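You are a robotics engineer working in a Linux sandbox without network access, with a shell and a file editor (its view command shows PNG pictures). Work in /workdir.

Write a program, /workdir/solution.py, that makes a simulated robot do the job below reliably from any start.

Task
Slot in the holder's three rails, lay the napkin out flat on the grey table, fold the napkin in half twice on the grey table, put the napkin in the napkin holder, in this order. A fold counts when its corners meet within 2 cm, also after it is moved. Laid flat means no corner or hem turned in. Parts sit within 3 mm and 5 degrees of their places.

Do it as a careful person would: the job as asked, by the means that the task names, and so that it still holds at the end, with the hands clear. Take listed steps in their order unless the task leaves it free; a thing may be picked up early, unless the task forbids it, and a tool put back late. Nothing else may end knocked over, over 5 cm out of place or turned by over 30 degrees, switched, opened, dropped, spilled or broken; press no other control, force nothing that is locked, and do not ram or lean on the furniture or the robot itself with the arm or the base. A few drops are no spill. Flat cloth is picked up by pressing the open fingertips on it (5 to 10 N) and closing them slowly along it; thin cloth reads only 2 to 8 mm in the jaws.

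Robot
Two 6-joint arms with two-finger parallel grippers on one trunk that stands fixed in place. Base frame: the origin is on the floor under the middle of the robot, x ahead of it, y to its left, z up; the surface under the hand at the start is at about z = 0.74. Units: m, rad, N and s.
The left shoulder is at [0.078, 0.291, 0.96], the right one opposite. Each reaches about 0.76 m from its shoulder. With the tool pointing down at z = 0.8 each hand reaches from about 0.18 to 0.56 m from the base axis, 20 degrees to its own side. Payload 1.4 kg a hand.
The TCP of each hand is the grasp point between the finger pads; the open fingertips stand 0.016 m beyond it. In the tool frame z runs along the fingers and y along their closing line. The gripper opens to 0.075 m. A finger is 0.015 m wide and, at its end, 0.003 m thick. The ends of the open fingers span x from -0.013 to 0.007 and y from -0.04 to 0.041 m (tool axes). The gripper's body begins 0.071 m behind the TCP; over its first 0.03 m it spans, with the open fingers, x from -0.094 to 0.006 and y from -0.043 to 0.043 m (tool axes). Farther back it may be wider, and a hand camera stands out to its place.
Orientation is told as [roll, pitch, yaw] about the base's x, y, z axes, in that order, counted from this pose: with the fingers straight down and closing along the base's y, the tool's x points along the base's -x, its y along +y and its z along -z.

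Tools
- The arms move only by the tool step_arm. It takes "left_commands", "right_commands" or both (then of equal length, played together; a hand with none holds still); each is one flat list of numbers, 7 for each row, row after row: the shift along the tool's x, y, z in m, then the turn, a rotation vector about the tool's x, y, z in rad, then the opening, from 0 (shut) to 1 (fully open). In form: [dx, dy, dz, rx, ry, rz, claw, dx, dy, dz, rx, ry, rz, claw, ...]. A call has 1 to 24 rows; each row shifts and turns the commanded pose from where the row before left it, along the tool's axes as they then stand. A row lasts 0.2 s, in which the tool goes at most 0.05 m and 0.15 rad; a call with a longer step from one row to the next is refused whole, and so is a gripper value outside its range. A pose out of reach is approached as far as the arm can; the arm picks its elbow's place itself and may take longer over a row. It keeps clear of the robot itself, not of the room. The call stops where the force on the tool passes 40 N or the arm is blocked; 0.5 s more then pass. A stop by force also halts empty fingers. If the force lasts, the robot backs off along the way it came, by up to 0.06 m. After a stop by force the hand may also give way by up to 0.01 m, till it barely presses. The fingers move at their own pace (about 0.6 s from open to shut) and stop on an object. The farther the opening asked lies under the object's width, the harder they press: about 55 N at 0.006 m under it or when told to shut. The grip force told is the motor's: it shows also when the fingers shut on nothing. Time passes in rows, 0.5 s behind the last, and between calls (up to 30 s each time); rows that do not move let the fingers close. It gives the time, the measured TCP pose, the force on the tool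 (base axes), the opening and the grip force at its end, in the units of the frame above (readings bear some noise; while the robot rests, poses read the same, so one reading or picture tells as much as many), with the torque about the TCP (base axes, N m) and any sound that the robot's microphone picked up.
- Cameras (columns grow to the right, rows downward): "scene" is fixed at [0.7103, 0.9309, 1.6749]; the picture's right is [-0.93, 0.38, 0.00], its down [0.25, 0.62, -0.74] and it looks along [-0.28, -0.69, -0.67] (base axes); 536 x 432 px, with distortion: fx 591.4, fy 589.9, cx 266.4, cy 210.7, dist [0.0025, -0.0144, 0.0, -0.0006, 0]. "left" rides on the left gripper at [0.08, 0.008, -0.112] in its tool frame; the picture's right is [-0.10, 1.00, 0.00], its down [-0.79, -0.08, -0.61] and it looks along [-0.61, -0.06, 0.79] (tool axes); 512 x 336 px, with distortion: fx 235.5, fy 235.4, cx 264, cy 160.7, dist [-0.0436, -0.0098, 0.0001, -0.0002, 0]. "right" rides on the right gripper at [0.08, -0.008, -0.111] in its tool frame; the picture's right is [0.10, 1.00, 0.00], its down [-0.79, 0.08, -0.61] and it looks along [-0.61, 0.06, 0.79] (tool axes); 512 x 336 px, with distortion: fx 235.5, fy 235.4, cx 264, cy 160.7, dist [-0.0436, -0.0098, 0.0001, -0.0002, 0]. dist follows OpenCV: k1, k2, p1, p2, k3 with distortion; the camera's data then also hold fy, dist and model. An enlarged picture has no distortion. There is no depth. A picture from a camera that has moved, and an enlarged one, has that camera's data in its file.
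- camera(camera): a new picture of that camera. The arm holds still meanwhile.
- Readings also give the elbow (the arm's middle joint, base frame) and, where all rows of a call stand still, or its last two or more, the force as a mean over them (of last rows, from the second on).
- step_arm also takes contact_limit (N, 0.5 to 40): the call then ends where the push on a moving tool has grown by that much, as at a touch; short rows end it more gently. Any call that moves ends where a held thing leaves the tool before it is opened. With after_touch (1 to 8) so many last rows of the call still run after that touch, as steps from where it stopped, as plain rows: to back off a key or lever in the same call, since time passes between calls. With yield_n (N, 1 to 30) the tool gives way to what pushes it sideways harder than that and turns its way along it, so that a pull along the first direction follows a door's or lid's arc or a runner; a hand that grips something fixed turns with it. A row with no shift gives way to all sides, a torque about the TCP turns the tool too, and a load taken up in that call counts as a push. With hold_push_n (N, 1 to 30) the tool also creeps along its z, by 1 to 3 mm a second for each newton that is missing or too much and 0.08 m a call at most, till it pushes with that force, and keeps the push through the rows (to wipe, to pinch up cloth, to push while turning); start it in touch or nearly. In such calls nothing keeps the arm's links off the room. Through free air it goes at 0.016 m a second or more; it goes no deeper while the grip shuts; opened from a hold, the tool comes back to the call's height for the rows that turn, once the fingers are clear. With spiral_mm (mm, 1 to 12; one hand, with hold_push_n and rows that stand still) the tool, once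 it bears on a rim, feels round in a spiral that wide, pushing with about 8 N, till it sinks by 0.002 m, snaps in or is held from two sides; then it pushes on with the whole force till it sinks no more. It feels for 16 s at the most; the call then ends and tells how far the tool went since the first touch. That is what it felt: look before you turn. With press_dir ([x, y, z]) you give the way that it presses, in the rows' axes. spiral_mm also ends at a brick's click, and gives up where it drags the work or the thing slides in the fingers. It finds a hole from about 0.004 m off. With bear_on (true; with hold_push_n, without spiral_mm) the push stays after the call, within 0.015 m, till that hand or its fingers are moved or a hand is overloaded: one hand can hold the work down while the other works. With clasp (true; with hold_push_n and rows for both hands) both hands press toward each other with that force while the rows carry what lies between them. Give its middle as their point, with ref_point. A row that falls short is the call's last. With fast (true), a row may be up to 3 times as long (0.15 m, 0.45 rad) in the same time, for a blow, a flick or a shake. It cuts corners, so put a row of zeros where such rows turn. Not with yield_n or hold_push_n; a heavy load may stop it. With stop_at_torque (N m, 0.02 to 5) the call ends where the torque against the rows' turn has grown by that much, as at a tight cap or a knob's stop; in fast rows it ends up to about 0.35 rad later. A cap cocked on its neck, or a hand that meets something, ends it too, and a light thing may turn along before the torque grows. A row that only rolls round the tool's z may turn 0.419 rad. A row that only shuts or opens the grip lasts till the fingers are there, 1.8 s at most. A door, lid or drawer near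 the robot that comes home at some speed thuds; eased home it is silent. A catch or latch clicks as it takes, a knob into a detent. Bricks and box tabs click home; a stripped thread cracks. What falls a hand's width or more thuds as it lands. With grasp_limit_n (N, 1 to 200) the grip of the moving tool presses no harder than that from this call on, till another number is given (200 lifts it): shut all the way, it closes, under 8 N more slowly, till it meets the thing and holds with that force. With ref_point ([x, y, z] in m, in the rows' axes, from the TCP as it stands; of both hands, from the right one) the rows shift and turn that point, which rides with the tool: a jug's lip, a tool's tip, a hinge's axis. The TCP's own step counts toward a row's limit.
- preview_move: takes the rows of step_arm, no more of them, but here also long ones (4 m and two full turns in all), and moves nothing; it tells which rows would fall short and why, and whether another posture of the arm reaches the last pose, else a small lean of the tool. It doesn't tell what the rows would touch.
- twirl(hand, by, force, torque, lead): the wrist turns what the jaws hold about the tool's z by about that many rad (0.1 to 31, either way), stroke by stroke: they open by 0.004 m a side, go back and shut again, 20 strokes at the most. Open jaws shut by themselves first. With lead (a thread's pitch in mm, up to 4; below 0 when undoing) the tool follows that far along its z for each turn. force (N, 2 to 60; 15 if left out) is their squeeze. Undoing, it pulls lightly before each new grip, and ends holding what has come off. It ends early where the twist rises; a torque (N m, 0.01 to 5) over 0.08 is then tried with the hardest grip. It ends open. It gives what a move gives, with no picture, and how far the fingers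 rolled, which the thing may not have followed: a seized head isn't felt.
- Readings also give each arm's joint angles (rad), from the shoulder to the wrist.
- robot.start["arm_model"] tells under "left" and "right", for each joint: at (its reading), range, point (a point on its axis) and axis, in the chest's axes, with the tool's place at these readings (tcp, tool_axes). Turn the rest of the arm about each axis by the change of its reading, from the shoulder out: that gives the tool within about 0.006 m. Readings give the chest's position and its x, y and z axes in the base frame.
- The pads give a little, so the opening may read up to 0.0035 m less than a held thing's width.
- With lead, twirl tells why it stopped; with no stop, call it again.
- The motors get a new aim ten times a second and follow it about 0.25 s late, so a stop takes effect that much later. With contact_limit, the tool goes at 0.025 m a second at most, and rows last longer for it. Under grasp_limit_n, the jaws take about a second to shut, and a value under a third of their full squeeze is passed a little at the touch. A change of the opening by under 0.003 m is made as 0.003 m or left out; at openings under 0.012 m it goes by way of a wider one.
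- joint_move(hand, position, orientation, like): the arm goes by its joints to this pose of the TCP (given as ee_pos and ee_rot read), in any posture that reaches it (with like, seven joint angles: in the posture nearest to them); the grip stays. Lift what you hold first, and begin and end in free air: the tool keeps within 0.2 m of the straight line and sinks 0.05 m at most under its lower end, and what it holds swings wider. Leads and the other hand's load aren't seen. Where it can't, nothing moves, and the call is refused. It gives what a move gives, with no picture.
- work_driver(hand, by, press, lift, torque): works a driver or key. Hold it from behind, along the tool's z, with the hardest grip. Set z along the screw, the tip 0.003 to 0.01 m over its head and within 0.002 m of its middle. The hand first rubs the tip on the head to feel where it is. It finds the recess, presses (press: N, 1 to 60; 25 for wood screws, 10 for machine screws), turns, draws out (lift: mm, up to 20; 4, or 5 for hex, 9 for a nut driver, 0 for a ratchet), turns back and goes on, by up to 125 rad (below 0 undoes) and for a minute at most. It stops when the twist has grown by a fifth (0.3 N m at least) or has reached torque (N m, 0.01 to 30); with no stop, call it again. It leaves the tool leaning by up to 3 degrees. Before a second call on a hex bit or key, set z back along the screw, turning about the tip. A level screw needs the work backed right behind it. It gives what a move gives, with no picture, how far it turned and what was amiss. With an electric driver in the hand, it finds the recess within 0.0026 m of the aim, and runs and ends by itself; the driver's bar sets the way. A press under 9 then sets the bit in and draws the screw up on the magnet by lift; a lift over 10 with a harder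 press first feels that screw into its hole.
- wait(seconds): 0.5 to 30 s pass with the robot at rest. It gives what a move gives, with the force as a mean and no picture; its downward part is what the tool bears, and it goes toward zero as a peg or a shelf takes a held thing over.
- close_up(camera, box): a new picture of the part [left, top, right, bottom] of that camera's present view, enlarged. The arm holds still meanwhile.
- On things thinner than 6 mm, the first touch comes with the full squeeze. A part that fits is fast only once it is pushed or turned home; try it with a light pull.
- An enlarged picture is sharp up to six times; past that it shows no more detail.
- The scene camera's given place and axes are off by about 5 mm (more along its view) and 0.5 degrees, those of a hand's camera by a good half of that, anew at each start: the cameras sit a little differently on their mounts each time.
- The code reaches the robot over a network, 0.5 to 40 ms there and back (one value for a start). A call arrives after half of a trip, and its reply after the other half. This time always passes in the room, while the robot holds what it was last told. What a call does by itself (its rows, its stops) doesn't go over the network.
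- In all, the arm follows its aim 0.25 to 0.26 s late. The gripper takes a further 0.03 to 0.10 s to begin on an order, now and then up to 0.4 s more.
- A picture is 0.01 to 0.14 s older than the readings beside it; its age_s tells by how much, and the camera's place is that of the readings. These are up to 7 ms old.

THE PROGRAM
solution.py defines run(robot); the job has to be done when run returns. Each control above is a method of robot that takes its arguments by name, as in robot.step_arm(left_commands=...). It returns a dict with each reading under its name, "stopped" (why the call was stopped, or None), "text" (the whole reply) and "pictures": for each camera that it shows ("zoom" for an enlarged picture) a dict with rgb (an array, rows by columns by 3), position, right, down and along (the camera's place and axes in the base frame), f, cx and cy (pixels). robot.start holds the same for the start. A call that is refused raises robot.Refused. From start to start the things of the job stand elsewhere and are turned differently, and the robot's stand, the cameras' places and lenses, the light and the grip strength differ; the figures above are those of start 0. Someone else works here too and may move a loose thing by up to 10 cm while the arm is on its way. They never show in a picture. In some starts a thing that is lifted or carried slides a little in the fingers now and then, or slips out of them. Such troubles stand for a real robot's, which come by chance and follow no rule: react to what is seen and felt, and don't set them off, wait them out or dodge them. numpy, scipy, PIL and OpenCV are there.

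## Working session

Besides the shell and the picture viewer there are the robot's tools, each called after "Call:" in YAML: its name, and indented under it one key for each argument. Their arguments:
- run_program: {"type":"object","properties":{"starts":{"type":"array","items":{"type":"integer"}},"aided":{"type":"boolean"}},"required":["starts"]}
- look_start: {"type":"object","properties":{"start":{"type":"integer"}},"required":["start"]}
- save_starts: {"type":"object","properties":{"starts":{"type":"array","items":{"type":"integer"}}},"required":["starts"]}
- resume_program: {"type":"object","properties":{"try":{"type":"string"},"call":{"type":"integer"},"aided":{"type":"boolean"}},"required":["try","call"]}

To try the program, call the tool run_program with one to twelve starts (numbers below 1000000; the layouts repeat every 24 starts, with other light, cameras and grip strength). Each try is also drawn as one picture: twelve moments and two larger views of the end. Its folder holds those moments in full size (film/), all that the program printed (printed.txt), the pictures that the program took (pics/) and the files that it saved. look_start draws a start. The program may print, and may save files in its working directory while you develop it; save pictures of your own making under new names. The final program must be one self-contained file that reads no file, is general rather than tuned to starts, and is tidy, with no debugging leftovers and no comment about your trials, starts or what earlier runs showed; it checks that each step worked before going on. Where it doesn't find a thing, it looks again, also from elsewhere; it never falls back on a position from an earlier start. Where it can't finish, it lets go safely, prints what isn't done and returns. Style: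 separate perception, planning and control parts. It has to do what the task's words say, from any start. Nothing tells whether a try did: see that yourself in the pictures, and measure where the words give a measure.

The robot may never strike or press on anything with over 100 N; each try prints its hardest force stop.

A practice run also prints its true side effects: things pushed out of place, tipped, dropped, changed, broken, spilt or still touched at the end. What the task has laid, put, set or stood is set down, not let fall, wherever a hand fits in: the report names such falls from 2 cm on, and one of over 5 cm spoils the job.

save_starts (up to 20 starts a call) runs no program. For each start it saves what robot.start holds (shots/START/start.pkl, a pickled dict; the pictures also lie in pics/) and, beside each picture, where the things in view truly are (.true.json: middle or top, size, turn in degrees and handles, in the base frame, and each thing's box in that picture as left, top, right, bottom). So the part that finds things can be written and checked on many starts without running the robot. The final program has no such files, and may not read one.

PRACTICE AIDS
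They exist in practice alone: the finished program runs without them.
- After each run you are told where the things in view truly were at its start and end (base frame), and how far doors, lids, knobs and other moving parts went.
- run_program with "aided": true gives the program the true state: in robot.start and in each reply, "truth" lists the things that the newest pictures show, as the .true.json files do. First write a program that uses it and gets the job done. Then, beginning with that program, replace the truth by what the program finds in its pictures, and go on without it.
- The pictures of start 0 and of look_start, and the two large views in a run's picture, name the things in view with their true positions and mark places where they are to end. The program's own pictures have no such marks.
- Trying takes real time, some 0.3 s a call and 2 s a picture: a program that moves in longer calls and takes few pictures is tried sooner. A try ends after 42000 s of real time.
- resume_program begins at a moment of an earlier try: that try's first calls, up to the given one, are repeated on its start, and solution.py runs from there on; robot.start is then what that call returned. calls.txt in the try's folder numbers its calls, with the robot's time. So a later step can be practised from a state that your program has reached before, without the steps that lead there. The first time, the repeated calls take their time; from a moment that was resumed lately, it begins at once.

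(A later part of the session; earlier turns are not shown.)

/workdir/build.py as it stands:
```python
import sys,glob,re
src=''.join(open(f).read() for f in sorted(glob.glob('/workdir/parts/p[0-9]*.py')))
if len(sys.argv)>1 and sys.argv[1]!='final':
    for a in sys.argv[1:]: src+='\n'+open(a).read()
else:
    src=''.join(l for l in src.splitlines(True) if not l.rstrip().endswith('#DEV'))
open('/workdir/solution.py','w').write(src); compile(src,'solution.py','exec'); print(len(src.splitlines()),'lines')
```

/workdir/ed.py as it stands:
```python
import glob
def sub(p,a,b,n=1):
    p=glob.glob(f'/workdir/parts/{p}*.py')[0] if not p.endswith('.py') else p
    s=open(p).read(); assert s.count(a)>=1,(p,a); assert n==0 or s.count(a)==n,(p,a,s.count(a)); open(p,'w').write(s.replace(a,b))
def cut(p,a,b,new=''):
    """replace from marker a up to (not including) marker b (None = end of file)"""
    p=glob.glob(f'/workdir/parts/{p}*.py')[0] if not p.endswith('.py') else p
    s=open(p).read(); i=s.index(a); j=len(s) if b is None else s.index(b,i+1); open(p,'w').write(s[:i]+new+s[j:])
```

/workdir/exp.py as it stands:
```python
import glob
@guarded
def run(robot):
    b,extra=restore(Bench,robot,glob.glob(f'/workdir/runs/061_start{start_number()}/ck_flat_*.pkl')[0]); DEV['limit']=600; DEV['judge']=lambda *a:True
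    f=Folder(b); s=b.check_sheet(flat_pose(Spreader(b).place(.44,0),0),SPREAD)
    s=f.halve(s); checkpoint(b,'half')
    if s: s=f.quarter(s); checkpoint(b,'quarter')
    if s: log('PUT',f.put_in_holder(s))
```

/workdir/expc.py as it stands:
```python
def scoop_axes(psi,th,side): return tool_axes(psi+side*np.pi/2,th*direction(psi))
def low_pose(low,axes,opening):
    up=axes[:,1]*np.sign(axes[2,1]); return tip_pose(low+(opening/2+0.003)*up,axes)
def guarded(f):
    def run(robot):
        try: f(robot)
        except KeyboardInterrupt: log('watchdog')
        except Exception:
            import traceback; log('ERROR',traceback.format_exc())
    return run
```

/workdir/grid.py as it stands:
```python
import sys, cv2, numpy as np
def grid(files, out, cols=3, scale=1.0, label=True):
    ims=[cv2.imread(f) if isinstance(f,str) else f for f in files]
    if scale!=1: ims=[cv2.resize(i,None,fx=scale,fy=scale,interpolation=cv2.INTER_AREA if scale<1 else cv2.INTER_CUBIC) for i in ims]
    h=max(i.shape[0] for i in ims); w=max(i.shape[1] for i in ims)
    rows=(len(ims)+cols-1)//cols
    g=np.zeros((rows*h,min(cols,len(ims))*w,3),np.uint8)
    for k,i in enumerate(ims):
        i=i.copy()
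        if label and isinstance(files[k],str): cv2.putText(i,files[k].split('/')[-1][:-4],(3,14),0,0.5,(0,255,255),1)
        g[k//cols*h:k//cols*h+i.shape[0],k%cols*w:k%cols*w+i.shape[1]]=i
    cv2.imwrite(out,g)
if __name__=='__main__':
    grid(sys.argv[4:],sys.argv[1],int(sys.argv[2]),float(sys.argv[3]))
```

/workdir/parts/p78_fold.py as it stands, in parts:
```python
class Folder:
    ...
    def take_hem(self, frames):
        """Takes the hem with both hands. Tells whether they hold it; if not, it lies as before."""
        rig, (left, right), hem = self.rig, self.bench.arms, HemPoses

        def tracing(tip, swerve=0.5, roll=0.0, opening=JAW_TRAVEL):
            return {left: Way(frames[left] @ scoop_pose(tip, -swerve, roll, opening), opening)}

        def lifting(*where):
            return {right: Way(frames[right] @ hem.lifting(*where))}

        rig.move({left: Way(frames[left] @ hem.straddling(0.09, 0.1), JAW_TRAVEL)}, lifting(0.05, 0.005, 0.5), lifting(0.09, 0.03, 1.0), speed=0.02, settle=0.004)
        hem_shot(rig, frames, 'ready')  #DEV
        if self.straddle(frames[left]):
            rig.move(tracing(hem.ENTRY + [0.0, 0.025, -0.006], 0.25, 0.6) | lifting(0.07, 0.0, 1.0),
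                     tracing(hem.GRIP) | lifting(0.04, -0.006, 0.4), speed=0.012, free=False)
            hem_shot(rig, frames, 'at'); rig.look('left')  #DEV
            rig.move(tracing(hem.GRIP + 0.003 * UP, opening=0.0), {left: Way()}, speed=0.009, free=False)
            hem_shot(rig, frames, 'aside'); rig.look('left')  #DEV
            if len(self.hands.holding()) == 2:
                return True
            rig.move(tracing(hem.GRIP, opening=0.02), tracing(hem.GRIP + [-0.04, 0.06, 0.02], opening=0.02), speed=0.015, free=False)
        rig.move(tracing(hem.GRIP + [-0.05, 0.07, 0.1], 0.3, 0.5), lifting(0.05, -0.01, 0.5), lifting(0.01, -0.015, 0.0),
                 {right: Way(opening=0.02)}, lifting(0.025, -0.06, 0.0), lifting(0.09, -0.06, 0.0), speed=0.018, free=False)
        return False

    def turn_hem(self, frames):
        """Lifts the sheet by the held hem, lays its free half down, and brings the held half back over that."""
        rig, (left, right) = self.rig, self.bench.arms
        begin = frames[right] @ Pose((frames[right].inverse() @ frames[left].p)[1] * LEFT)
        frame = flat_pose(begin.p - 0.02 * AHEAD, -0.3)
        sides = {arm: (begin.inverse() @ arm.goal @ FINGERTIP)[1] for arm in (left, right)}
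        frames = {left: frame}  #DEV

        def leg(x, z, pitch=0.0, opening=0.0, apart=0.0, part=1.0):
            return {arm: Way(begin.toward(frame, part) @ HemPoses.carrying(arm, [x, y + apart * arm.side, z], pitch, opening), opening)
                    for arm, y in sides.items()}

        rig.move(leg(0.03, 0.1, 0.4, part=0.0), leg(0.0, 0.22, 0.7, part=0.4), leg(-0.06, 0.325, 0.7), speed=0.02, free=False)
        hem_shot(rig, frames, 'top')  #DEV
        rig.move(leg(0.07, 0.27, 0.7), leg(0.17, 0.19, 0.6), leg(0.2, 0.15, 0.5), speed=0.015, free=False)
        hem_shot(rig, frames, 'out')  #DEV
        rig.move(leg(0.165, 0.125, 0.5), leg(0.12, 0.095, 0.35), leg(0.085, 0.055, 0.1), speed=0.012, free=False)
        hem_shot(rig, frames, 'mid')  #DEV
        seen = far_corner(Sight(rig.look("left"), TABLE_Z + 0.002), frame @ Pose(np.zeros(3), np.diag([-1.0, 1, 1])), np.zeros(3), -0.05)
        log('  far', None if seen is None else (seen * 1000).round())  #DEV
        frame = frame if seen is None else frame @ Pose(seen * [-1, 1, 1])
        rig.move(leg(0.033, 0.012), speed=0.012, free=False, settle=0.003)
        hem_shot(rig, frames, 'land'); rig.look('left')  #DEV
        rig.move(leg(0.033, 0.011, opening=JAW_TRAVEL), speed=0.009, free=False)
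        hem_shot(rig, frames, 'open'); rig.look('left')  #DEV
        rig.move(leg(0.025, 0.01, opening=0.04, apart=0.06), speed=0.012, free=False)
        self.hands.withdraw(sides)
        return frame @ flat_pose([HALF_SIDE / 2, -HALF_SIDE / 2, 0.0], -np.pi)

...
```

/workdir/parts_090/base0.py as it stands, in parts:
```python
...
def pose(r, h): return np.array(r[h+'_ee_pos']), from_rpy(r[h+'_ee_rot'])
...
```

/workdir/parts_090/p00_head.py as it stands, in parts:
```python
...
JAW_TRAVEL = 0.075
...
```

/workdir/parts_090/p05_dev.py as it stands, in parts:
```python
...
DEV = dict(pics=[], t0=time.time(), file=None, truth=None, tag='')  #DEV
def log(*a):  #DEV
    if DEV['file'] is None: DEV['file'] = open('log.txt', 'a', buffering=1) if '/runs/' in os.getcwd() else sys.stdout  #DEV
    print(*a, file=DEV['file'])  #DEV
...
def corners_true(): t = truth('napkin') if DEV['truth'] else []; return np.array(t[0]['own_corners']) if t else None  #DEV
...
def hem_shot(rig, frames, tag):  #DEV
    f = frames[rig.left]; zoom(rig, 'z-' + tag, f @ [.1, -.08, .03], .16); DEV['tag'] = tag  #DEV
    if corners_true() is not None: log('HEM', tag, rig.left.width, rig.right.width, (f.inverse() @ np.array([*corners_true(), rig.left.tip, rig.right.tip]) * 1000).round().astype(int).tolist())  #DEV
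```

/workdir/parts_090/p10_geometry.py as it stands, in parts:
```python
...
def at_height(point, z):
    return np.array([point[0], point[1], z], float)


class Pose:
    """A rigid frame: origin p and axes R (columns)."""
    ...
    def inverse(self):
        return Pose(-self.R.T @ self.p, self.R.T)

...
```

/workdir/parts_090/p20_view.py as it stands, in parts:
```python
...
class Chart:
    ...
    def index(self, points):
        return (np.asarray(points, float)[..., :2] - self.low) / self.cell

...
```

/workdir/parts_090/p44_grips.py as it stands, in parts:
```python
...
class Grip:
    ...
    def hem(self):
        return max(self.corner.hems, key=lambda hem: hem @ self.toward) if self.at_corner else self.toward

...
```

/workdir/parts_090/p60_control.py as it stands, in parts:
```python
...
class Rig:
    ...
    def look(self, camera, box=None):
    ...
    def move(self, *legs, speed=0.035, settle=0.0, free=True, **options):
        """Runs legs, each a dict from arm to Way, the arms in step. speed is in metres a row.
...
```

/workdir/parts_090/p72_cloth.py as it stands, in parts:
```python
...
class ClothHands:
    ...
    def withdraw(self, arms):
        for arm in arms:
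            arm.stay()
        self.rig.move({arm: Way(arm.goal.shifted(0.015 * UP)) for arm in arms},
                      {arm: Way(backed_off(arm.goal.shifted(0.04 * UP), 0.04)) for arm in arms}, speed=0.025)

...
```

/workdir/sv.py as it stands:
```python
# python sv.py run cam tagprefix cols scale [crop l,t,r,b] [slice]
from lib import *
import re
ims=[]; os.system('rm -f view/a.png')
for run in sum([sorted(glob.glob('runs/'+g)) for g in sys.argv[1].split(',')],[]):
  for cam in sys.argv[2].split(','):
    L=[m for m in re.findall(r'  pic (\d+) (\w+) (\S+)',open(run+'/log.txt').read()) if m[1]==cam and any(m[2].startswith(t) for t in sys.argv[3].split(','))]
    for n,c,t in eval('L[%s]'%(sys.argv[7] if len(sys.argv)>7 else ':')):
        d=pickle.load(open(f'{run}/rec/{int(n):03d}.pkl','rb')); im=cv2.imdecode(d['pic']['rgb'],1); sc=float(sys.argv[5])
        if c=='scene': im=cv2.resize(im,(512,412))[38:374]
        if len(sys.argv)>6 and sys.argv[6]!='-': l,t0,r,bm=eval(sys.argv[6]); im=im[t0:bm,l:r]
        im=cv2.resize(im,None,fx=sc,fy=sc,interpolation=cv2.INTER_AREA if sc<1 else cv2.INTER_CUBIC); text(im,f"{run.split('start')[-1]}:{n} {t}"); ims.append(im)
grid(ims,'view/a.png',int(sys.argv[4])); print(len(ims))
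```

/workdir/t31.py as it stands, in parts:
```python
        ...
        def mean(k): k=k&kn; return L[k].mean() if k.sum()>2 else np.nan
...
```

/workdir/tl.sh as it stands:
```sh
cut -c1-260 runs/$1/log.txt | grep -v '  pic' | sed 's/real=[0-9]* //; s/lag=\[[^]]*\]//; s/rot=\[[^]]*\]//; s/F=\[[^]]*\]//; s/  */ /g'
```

View /workdir/view/a.png

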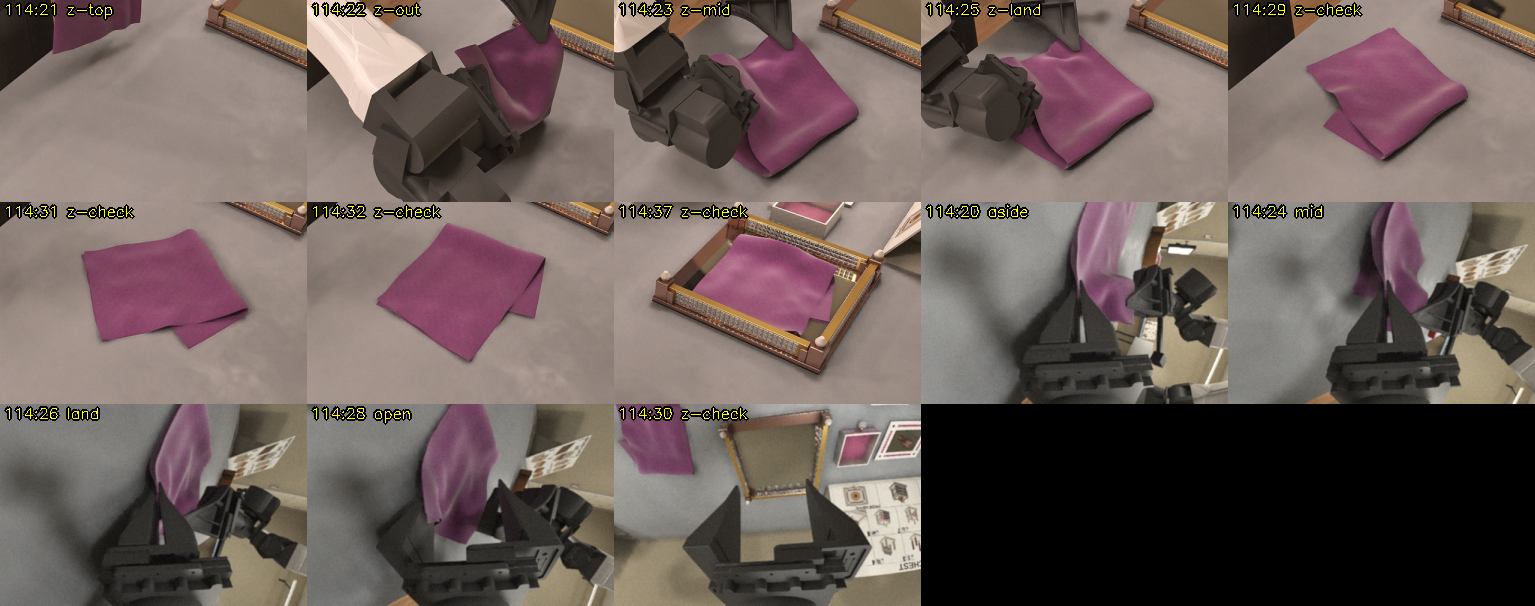

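```bash
cd /workdir && cat lib.py | head -40; cat pv.py; grep ' pic ' runs/091_start114/log.txt | sed -n 14,32p | tr '\n' ';'
```

```text
import glob,pickle,json,sys,time,os
src=''.join(open(f).read() for f in sorted(glob.glob('/workdir/parts/p[0-9]*.py')))
exec(compile(src,'all_parts','exec'))
from grid import grid
np.set_printoptions(precision=4, suppress=True, linewidth=170)
def big(v,s=1): return cv2.resize(v.rgb[...,::-1].copy(),None,fx=s,fy=s,interpolation=cv2.INTER_CUBIC)
def dots(im,P,col,s=1,r=1):
    for p in np.reshape(P,(-1,2)): cv2.circle(im,tuple((((p+.5)*s-.5)*16).astype(int)),int(r*16),col,-1,cv2.LINE_AA,4)
def text(im,t,y=14): cv2.putText(im,t,(3,y),0,0.5,(0,0,0),3); cv2.putText(im,t,(3,y),0,0.5,(0,255,255),1)
def load(f):
    d=pickle.load(open(f,'rb')); d['pic']['rgb']=cv2.imdecode(d['pic']['rgb'],1)[...,::-1].copy(); d['view']=View(d['pic'],d['grey']); d['file']=f
    d['pose']={h:Pose(d['r'][h+'_ee_pos'],Rotation.from_euler('xyz',d['r'][h+'_ee_rot']).as_matrix()@FINGERS_DOWN) for h in HANDS}
    if 'cal' in d: d['view'].pose=Pose(*d['cal']); d['pose']={h:Pose(*d['tools'][h]) for h in HANDS}
    if d['cam']!='scene': d['view'].mark_fingers(d['pose'][d['cam']],d['r'][d['cam']+'_gripper_width'])
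    if 'fingers' in d: d['view'].fingers=np.unpackbits(d['fingers']).reshape(d['view'].light.shape)>0
    return d
def recs(run): return [load(f) for f in sorted(glob.glob(f'/workdir/runs/{run}/rec/*.pkl'))]
def shot(k):
    return pickle.load(open(f'/workdir/shots/{k}/start.pkl','rb')), json.load(open(f'/workdir/shots/{k}/pics/000_scene.true.json'))['things']
from lib import *
ims=[]
for a in sys.argv[2:]:
    run,ns=a.split(':')
    for n in ns.split(','):
        d=pickle.load(open(glob.glob(f'runs/{run}*/rec/{int(n):03d}.pkl')[0],'rb')); im=cv2.imdecode(d['pic']['rgb'],1)
        im=cv2.resize(im,(512,336),interpolation=cv2.INTER_CUBIC); text(im,f'{run} {n} {d["cam"]} {d["tag"]}'); ims.append(im)
grid(ims,'view/a.png',int(sys.argv[1]))
  pic 13 left corner;  pic 14 scene z-ready;  pic 15 left ready;  pic 16 left in;  pic 17 scene z-at;  pic 18 left at;  pic 19 scene z-aside;  pic 20 left aside;  pic 21 scene z-top;  pic 22 scene z-out;  pic 23 scene z-mid;  pic 24 left mid;  pic 25 scene z-land;  pic 26 left land;  pic 27 scene z-open;  pic 28 left open;  pic 29 scene z-check;  pic 30 left z-check;  pic 31 scene z-check;
```

```bash
cd /workdir && cat > e.py <<'E'
from ed import *
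sub('p78',"tracing(hem.GRIP) | lifting(0.04, -0.006, 0.4)","tracing(hem.GRIP) | lifting(0.025, 0.004, 0.3)")
sub('p78',"| lifting(0.07, 0.0, 1.0)","| lifting(0.07, 0.004, 1.0)")
sub('p78',"""hem_shot(rig, frames, 'at'); rig.look('left')  #DEV
""","""hem_shot(rig, frames, 'at'); rig.look('left')  #DEV
            rig.move(tracing(hem.GRIP, roll=-0.5)); hem_shot(rig, frames, 'at2'); rig.look('left'); rig.move(tracing(hem.GRIP))  #DEV
""")
sub('p78',"hem_shot(rig, frames, 'aside'); rig.look('left')","hem_shot(rig, frames, 'aside')")
sub('p78',"        hem_shot(rig, frames, 'top')  #DEV\n","")
cut('p78',"        hem_shot(rig, frames, 'out')","        self.hands.withdraw(sides)",'''        hem_shot(rig, frames, 'out'); rig.look('left'); rig.look('right')  #DEV
        def low(): c = corners_true(); return at_height(frame.inverse() @ c[np.argsort(c[:, 2])[:2]].mean(0), 0)  #DEV
        c = corners_true(); h = (leg(0, 0)[left].pose @ left.pose.inverse()) @ c[np.argsort(c[:, 2])[2:]].mean(0); h = frame.inverse() @ h; d = np.hypot(h[0], h[2])  #DEV
        log('  held', (h * 1000).round()); sides = {arm: y - h[1] for arm, y in sides.items()}; frame = frame @ Pose(low())  #DEV
        rig.move(leg(0.12, 0.11, 0.4), leg(0.085, 0.065, 0.1), speed=0.012, free=False)
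        hem_shot(rig, frames, 'mid'); rig.look('left'); rig.look('right'); frame = frame @ Pose(low())  #DEV
        rig.move(leg(d, 0.012), speed=0.012, free=False, settle=0.003)
        hem_shot(rig, frames, 'land')  #DEV
        rig.move(leg(d, 0.011, opening=JAW_TRAVEL), speed=0.009, free=False)
        hem_shot(rig, frames, 'open'); rig.look('left'); rig.look('right')  #DEV
        rig.move(leg(d - 0.008, 0.01, opening=0.04, apart=0.06), speed=0.012, free=False)
''')
E
python e.py; python build.py expc.py exp.py
```

```text
2677 lines
```

Call:
resume_program:
  try: "061_start114"
  call: 238
  aided: true

```text
start 114: the program ran to its end; ended at 540 s after 145 calls; force stops 0; side effects: none; picture: runs/092_start114/film.png
truly, at the start (base frame, m): rhinestone rail middle [0.264, 0.147, 0.752], turned 85.0 degrees; rhinestone rail middle [0.327, 0.24, 0.752], turned 79.0 degrees; rhinestone rail middle [0.381, 0.214, 0.752], turned -87.0 degrees; napkin middle [0.458, -0.144, 0.755], its own corners [[0.508, -0.11, 0.741], [0.546, -0.179, 0.751], [0.445, -0.303, 0.741], [0.383, -0.041, 0.741]], 37% lying open; grey table top [0.595, -0.07, 0.74], turned -90.0 degrees; napkin holder top [0.54, 0.205, 0.748], turned -90.0 degrees; napkin holder middle [0.54, 0.205, 0.766], turned -90.0 degrees; little drawer middle [0.344, 0.455, 0.755], turned -90.0 degrees; little drawer middle [0.499, 0.415, 0.755], turned -90.0 degrees; little drawer middle [0.344, 0.58, 0.755], turned -90.0 degrees; chest top middle [0.505, 0.558, 0.755], turned -90.0 degrees
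truly, at the end (base frame, m): rhinestone rail middle [0.539, 0.091, 0.76], turned -180.0 degrees; rhinestone rail middle [0.538, 0.321, 0.76], turned -180.0 degrees; rhinestone rail middle [0.654, 0.206, 0.76], turned -90.0 degrees; napkin middle [0.535, 0.194, 0.754], its own corners [[0.455, 0.127, 0.752], [0.49, 0.098, 0.755], [0.451, 0.114, 0.749], [0.454, 0.119, 0.751]], 26% lying open; grey table top [0.595, -0.07, 0.74], turned -90.0 degrees; napkin holder top [0.54, 0.206, 0.748], turned -90.0 degrees; little drawer middle [0.344, 0.455, 0.755], turned -90.0 degrees; little drawer middle [0.344, 0.58, 0.755], turned -90.0 degrees; little drawer middle [0.499, 0.415, 0.755], turned -90.0 degrees; red tape gun middle [0.449, -0.576, 0.769], turned 10.0 degrees; chest top middle [0.505, 0.558, 0.755], turned -90.0 degrees; napkin holder middle [0.54, 0.206, 0.766], turned -90.0 degrees; brown carton left bottom flap middle [0.358, -0.765, 0.748], turned to 0.0 degrees (shut 90.0, open 0.0); chest base middle [0.495, 0.73, 0.812], turned -90.0 degrees; brown carton front bottom flap middle [0.354, -0.79, 0.742], turned to 0.0 degrees (shut 90.0, open 0.0); brown carton left wall middle [0.445, -0.765, 0.748], turned to 2.0 degrees (shut 90.0, open 0.0)
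truly, parts that move: brown carton left bottom flap turns from 90 (shut) to 0 (open) degrees: 0 at the start, 0 to 0 on the way, 0 at the end; brown carton left wall turns from 90 (shut) to 0 (open) degrees: 2 at the start, 2 to 2 on the way, 2 at the end; brown carton front bottom flap turns from 90 (shut) to 0 (open) degrees: 0 at the start, 0 to 0 on the way, 0 at the end
```

Call:
resume_program:
  try: "061_start123"
  call: 246
  aided: true

```text
start 123: the program ran to its end; ended at 578 s after 141 calls; force stops 0; side effects: none; picture: runs/093_start123/film.png
truly, at the start (base frame, m): rhinestone rail middle [0.255, 0.262, 0.752], turned -94.0 degrees; rhinestone rail middle [0.207, 0.322, 0.752], turned 90.0 degrees; rhinestone rail middle [0.297, 0.345, 0.752], turned 89.0 degrees; napkin middle [0.425, -0.049, 0.754], its own corners [[0.468, -0.017, 0.741], [0.518, -0.084, 0.741], [0.45, -0.183, 0.741], [0.315, 0.034, 0.741]], 36% lying open; grey table top [0.545, 0.03, 0.74], turned -90.0 degrees; napkin holder top [0.49, 0.305, 0.748], turned -90.0 degrees; napkin holder middle [0.49, 0.305, 0.766], turned -90.0 degrees; little drawer middle [0.294, 0.555, 0.755], turned -90.0 degrees; little drawer middle [0.449, 0.515, 0.755], turned -90.0 degrees
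truly, at the end (base frame, m): rhinestone rail middle [0.489, 0.42, 0.76], turned 0.0 degrees; rhinestone rail middle [0.489, 0.191, 0.76], turned 0.0 degrees; rhinestone rail middle [0.605, 0.307, 0.76], turned -90.0 degrees; napkin middle [0.481, 0.303, 0.753], its own corners [[0.397, 0.243, 0.75], [0.433, 0.208, 0.749], [0.393, 0.231, 0.749], [0.398, 0.232, 0.75]], 26% lying open; grey table top [0.545, 0.03, 0.74], turned -90.0 degrees; napkin holder top [0.49, 0.305, 0.748], turned -90.0 degrees; red tape gun middle [0.399, -0.476, 0.769], turned 10.0 degrees; little drawer middle [0.294, 0.555, 0.755], turned -90.0 degrees; little drawer middle [0.449, 0.515, 0.755], turned -90.0 degrees; napkin holder middle [0.49, 0.305, 0.766], turned -90.0 degrees; brown carton left bottom flap middle [0.308, -0.665, 0.748], turned to 0.0 degrees (shut 90.0, open 0.0); brown carton left wall middle [0.395, -0.665, 0.748], turned to 2.0 degrees (shut 90.0, open 0.0); brown carton front bottom flap middle [0.304, -0.69, 0.742], turned to 0.0 degrees (shut 90.0, open 0.0); brown carton middle [0.395, -0.69, 0.742], turned -90.0 degrees; brown carton left top flap middle [0.482, -0.665, 0.748], turned to 0.0 degrees (shut 90.0, open 0.0); brown carton front top flap middle [0.486, -0.69, 0.742], turned to 0.0 degrees (shut 90.0, open 0.0)
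truly, parts that move: brown carton left bottom flap turns from 90 (shut) to 0 (open) degrees: 0 at the start, 0 to 0 on the way, 0 at the end; brown carton left wall turns from 90 (shut) to 0 (open) degrees: 2 at the start, 2 to 2 on the way, 2 at the end; brown carton front bottom flap turns from 90 (shut) to 0 (open) degrees: 0 at the start, 0 to 0 on the way, 0 at the end; brown carton left top flap turns from 90 (shut) to 0 (open) degrees: 0 at the start, 0 to 0 on the way, 0 at the end; brown carton front top flap turns from 90 (shut) to 0 (open) degrees: 0 at the start, 0 to 0 on the way, 0 at the end
```

Call:
resume_program:
  try: "061_start117"
  call: 417
  aided: true

```text
start 117: the program ran to its end; ended at 686 s after 56 calls; force stops 0; side effects: none; picture: runs/094_start117/film.png
truly, at the start (base frame, m): rhinestone rail middle [0.302, 0.084, 0.752], turned 91.0 degrees; rhinestone rail middle [0.333, 0.155, 0.752], turned -90.0 degrees; rhinestone rail middle [0.378, 0.103, 0.752], turned 93.0 degrees; napkin middle [0.406, -0.194, 0.757], its own corners [[0.448, -0.162, 0.741], [0.479, -0.184, 0.766], [0.408, -0.353, 0.741], [0.323, -0.108, 0.741]], 34% lying open; grey table top [0.595, -0.12, 0.74], turned -90.0 degrees; napkin holder top [0.54, 0.155, 0.748], turned -90.0 degrees; napkin holder middle [0.54, 0.155, 0.766], turned -90.0 degrees; little drawer middle [0.344, 0.405, 0.755], turned -90.0 degrees; little drawer middle [0.499, 0.365, 0.755], turned -90.0 degrees
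truly, at the end (base frame, m): rhinestone rail middle [0.654, 0.157, 0.76], turned 90.0 degrees; rhinestone rail middle [0.537, 0.271, 0.76], turned 0.0 degrees; rhinestone rail middle [0.54, 0.041, 0.76], turned -180.0 degrees; napkin middle [0.442, -0.158, 0.743], its own corners [[0.314, -0.039, 0.741], [0.621, -0.161, 0.742], [0.626, -0.168, 0.741], [0.319, -0.034, 0.741]], 48% lying open; grey table top [0.595, -0.12, 0.74], turned -90.0 degrees; napkin holder top [0.538, 0.156, 0.748], turned -90.0 degrees; napkin holder middle [0.538, 0.156, 0.766], turned -90.0 degrees; little drawer middle [0.499, 0.365, 0.755], turned -90.0 degrees; little drawer middle [0.344, 0.405, 0.755], turned -90.0 degrees; red tape gun middle [0.449, -0.626, 0.769], turned 10.0 degrees
```

```bash
cd /workdir; python ly.py '09[2-4]*'; for r in runs/09[2-4]*; do echo $r; grep 'HEM [aolm]\|held\|UNREACH\|TEXT' $r/log.txt | cut -c1-200; done; python sv.py '09[2-4]*' scene,left,right at,out,mid,open 8 0.4
```

```text
092_start114 
  pinch L297 R284 | laid F-15,38 N-16,2 | before F-15,39 N-16,2 | ready F-16,37 N-11,-5 | mid F14,40 N-8,-7 | 
    check4 -26,36 -17,29 -36,30 =46 | {164x167 r15} | check4 -28,36 -17,27 -38,29 =48 | {172x168 r14} | check4 -26,36 -13,27 -35,29 =45 | {175x169 r12} | under -28,33 -18,27 -41,26 =48 | scooped 0.0026 | z-tow -27,37 -19,29 -41,30 =51 | check4 -17,39 -22,36 -30,34 =45 | {172x172 r21}
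093_start123 
  pinch L294 R292 | laid F-16,35 N-15,-2 | before F-16,36 N-15,-3 | ready F-12,37 N-11,-7 | mid F12,45 N-7,-9 | 
    check4 -24,41 -32,36 -42,36 =55 | {163x182 r22} | check4 -29,39 -38,37 -44,34 =56 | {159x174 r26} | check4 -29,37 -38,35 -44,32 =54 | {159x170 r28} | under -31,37 -35,35 -44,32 =54 | scooped 0.0027 | z-tow -29,38 -31,35 -40,33 =52 | check4 -24,39 -25,34 -36,35 =50 | {162x173 r18}
094_start117 
  pinch L266 R295 | laid F-8,3 N-6,-12 | before F-8,3 N-5,-10 | ready F-8,5 N2,-9
runs/092_start114
HEM at 0.0729 0.002 [[-9, -3, 13], [321, -17, 1], [305, 20, 1], [-19, -6, 25], [26, -54, 39], [45, -127, 25]]
    TEXT left hand out of reach, approached as far as the arm can: row 4 (row 4: the arm would meet the robot's body; short by 0.004 m and 0.035 rad)
    TEXT left hand out of reach, approached as far as the arm can: row 1 (row 1: the arm would meet the robot's body; short by 0.004 m and 0.035 rad)
HEM at2 0.0726 0.002 [[-10, -9, 23], [321, -17, 1], [305, 20, 1], [-20, -15, 33], [19, -69, 41], [46, -127, 25]]
HEM aside 0.002 0.002 [[-4, -5, 27], [321, -17, 1], [305, 20, 1], [-15, -11, 38], [11, -47, 14], [46, -127, 25]]
HEM out 0.002 0.002 [[193, -7, 172], [57, -80, 1], [75, -42, 1], [190, -12, 186], [203, -45, 154], [201, -126, 153]]
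  held [-20. -10.  18.]
HEM mid 0.002 0.002 [[136, -57, 79], [64, -75, 1], [88, -39, 1], [126, -62, 92], [150, -98, 66], [148, -176, 67]]
HEM land 0.002 0.002 [[90, -53, 25], [58, -72, 1], [84, -36, 1], [79, -57, 37], [104, -93, 15], [101, -172, 15]]
HEM open 0.0726 0.0729 [[89, -52, 22], [58, -72, 1], [84, -36, 1], [74, -53, 33], [122, -102, 44], [99, -152, 45]]
runs/093_start123
HEM at 0.0731 0.002 [[1, 3, 20], [329, -1, 1], [315, 35, 4], [-10, -5, 29], [28, -54, 39], [52, -115, 28]]
    TEXT left hand out of reach, approached as far as the arm can: row 5 (row 5: the arm would meet the robot's body; short by 0.005 m and 0.035 rad)
    TEXT left hand out of reach, approached as far as the arm can: row 1 (row 1: the arm would meet the robot's body; short by 0.004 m and 0.052 rad)
HEM at2 0.0731 0.002 [[2, -4, 29], [329, -1, 1], [315, 35, 4], [-9, -12, 36], [21, -68, 43], [53, -115, 28]]
    TEXT left hand out of reach, approached as far as the arm can: row 8 (row 8: the arm would meet the robot's body; short by 0.004 m and 0.0 rad)
HEM aside 0.0082 0.002 [[2, -1, 26], [329, -1, 1], [315, 35, 4], [-6, -8, 35], [15, -46, 19], [53, -114, 28]]
HEM out 0.002 0.002 [[200, -3, 172], [75, -94, 1], [91, -50, 1], [196, -9, 184], [199, -45, 151], [207, -113, 153]]
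  held [-13.  -7.  23.]
HEM mid 0.002 0.002 [[160, -68, 75], [85, -86, 1], [108, -46, 1], [151, -75, 85], [164, -110, 60], [165, -177, 67]]
HEM land 0.002 0.002 [[113, -63, 19], [83, -86, 1], [107, -45, 1], [106, -67, 34], [123, -104, 14], [122, -171, 14]]
HEM open 0.0731 0.0728 [[118, -56, 9], [83, -84, 1], [107, -44, 1], [110, -57, 13], [141, -114, 44], [120, -153, 45]]
runs/094_start117
16
```

View /workdir/view/a.png

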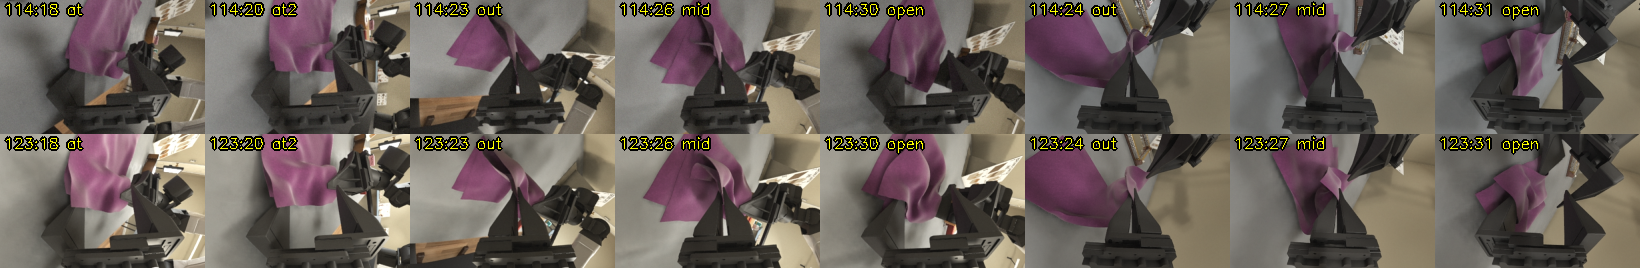

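```bash
cd /workdir && cat > t65.py <<'E'
import glob,re,ast,sys,numpy as np
for d in sorted(sum([glob.glob('runs/'+g) for g in sys.argv[1:]],[])):
    LL=open(d+'/log.txt').readlines()
    def N(tag): 
        l=[l for l in LL if l.startswith('NAPKIN '+tag)]
        return np.array(ast.literal_eval(l[0][l[0].index('[['):l[0].index(']]')+2]))[:,:2] if l else None
    a,b,c=N('check1'),N('z-pinched'),N('z-laid')
    if a is None or b is None: continue
    i0=[i for i,l in enumerate(LL) if l.startswith('FOLD')][0]; i1=[i for i,l in enumerate(LL) if l.startswith('NAPKIN z-pinched')][0]
    s=d[5:8]+' '+d[-3:]
    for h,ids in (('l',np.argsort(a[:,1])[2:]),('r',np.argsort(a[:,1])[:2])):
        ids=ids[np.argsort(a[ids,0])]
        tips=[[float(v) for v in re.search(r'tip=\[([^\]]*)',l).group(1).split()] for l in LL[i0:i1] if f' {h} n=' in l]
        g=(c[ids[1]]-c[ids[0]])@[.52,.85]
        s+=f' | {h} mid {a[ids,0].mean():.0f} moved {(b-a)[ids,0].tolist()} x {[round(t[0]) for t in tips[-5:]]} z {[round(t[2]-740) for t in tips[-3:]]} gap {g:.0f}'
    print(s)
E
python t65.py '08*' '09*'; sh tl.sh 094_start117 | grep -v '^ t=' | tail -n 12 | cut -c1-200; python sv.py '084*,085*,092*,093*,089*,094*' scene z-pinched 3 0.9
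```

```text
080 114 | l mid 434 moved [14, -23] x [429, 430, 428, 430, 428] z [1, 1, 13] gap 1 | r mid 423 moved [17, -25] x [422, 422, 420, 418, 420] z [2, 2, 15] gap -3
081 114 | l mid 434 moved [14, -22] x [431, 430, 429, 431, 428] z [1, 2, 11] gap 2 | r mid 423 moved [19, -22] x [422, 422, 421, 419, 422] z [2, 2, 15] gap -0
082 114 | l mid 434 moved [16, -22] x [430, 431, 430, 431, 430] z [2, 1, 11] gap 1 | r mid 423 moved [20, -22] x [423, 422, 421, 421, 423] z [2, 2, 16] gap -1
083 114 | l mid 434 moved [17, -20] x [430, 431, 431, 431, 430] z [2, 3, 10] gap 1 | r mid 423 moved [21, -22] x [419, 421, 421, 422, 424] z [3, 3, 17] gap -1
084 114 | l mid 434 moved [16, -20] x [429, 430, 429, 431, 430] z [1, 2, 12] gap -1 | r mid 423 moved [24, -27] x [423, 423, 423, 420, 423] z [2, 2, 15] gap 27
085 114 | l mid 434 moved [20, -18] x [430, 432, 431, 433, 433] z [1, 2, 13] gap 4 | r mid 423 moved [19, -22] x [422, 423, 422, 421, 423] z [2, 2, 15] gap -1
086 123 | l mid 414 moved [20, -7] x [409, 409, 409, 409, 412] z [1, 1, 16] gap 2 | r mid 422 moved [13, -21] x [407, 409, 408, 405, 408] z [1, 1, 13] gap -6
087 117 | l mid 396 moved [23, -18] x [405, 406, 407, 408, 408] z [5, 6, 19] gap 2 | r mid 416 moved [23, -17] x [407, 408, 408, 408, 414] z [3, 3, 17] gap 3
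088 117 | l mid 396 moved [23, -17] x [408, 410, 410, 410, 406] z [4, 4, 4] gap 0 | r mid 416 moved [22, -18] x [406, 406, 407, 408, 413] z [3, 3, 17] gap 2
089 123 | l mid 414 moved [21, -5] x [410, 410, 412, 412, 412] z [3, 3, 11] gap 4 | r mid 422 moved [15, -23] x [405, 405, 407, 407, 409] z [2, 2, 13] gap -8
090 114 | l mid 434 moved [14, -21] x [430, 430, 428, 430, 429] z [1, 2, 13] gap 5 | r mid 423 moved [22, -23] x [422, 422, 422, 421, 424] z [2, 2, 15] gap -8
091 114 | l mid 434 moved [18, -21] x [429, 431, 430, 432, 430] z [1, 2, 10] gap 2 | r mid 423 moved [18, -21] x [422, 422, 422, 420, 422] z [2, 2, 16] gap -3
092 114 | l mid 434 moved [14, -23] x [432, 431, 431, 432, 430] z [2, 2, 13] gap 2 | r mid 423 moved [39, -11] x [428, 424, 423, 418, 422] z [2, 2, 15] gap 38
093 123 | l mid 414 moved [15, -12] x [408, 409, 408, 409, 408] z [1, 3, 10] gap -2 | r mid 422 moved [34, 2] x [405, 405, 407, 410, 410] z [3, 3, 14] gap 35
094 117 | l mid 396 moved [26, -38] x [407, 408, 407, 405, 407] z [3, 4, 12] gap -12 | r mid 416 moved [21, -18] x [411, 408, 407, 408, 412] z [2, 2, 17] gap 3
 widths {'left': 0.002, 'right': 0.0019} 0.045
NAPKIN z-pinched open 0.86 top 0.771 [[523, 19, 741], [564, -312, 741], [270, -339, 741], [257, 0, 741]] sides [267. 334. 295. 339.]
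NAPKIN z-laid open 0.47 top 0.767 [[361, -30, 741], [663, -173, 742], [668, -180, 741], [372, -23, 741]] sides [ 13. 334. 9. 335.]
 widths [0.0019, 0.0019]
CHECKPOINT half call 449
NAPKIN z-before open 0.48 top 0.79 [[355, -22, 741], [653, -176, 742], [658, -183, 741], [364, -16, 741]] sides [ 11. 335. 9. 338.]
HEM before 0.0019 0.0409 [[-31, -16, 1], [303, 8, 2], [311, 5, 1], [-27, -6, 1], [22, -143, 39], [83, -183, 68]]
 corner left (-1, 1) 143 [-24.3 -2.5 0. ] 0.048
NAPKIN z-ready open 0.4 top 0.855 [[328, -64, 741], [623, -165, 742], [627, -173, 741], [331, -55, 741]] sides [ 9. 312. 9. 319.]
HEM ready 0.0729 0.0018 [[-8, -64, 1], [296, 5, 2], [304, 0, 1], [-10, -54, 1], [11, 12, 120], [61, -102, 94]]
 hem across [-0.016 0.039]
CHECKPOINT quarter call 473
6
```

View /workdir/view/a.png

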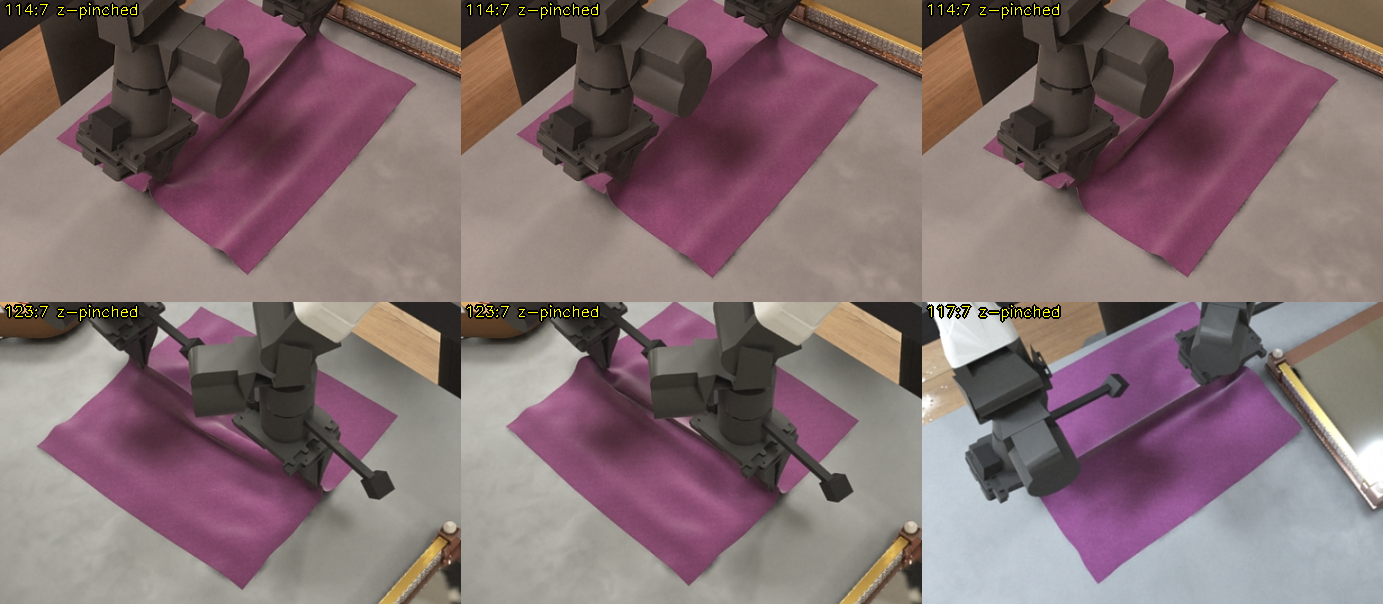

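```bash
cd /workdir && python pv.py 3 085:8,9 086:9 091:18 092:18 093:18 092:23,24,26; sed -n 1,182p parts/p20*.py | grep -n "def \|class " 
```

```text
7:class View:
10:    def __init__(self, picture, grey=None):
27:    def mark_fingers(self, tool, width):
38:    def mark_balls(self, balls):
47:    def table_colour(self, red, blue):
62:    def placed(self, pose):
68:    def project(self, points):
78:    def rays(self, pixels):
86:    def on_level(self, pixels, z):
90:    def shows(self, pixels, margin=1):
93:    def sample(self, image, pixels):
101:    def purple(self):
105:    def gold(self):
109:    def brass(self):
114:    def glitter(self):
118:    def copper(self):
122:class Chart:
125:    def __init__(self, low, high, cell):
129:    def points(self, z):
132:    def point(self, index, z):
136:    def index(self, points):
139:    def draw(self, view, image, z):
143:def find_steps(view, image, points, along, toward, reach, least):
163:def fit_edges(view, frame, points, found, normal, guess, slack, pivot, scale):
168:    def pose_of(v):
171:    def misfit(v):
```

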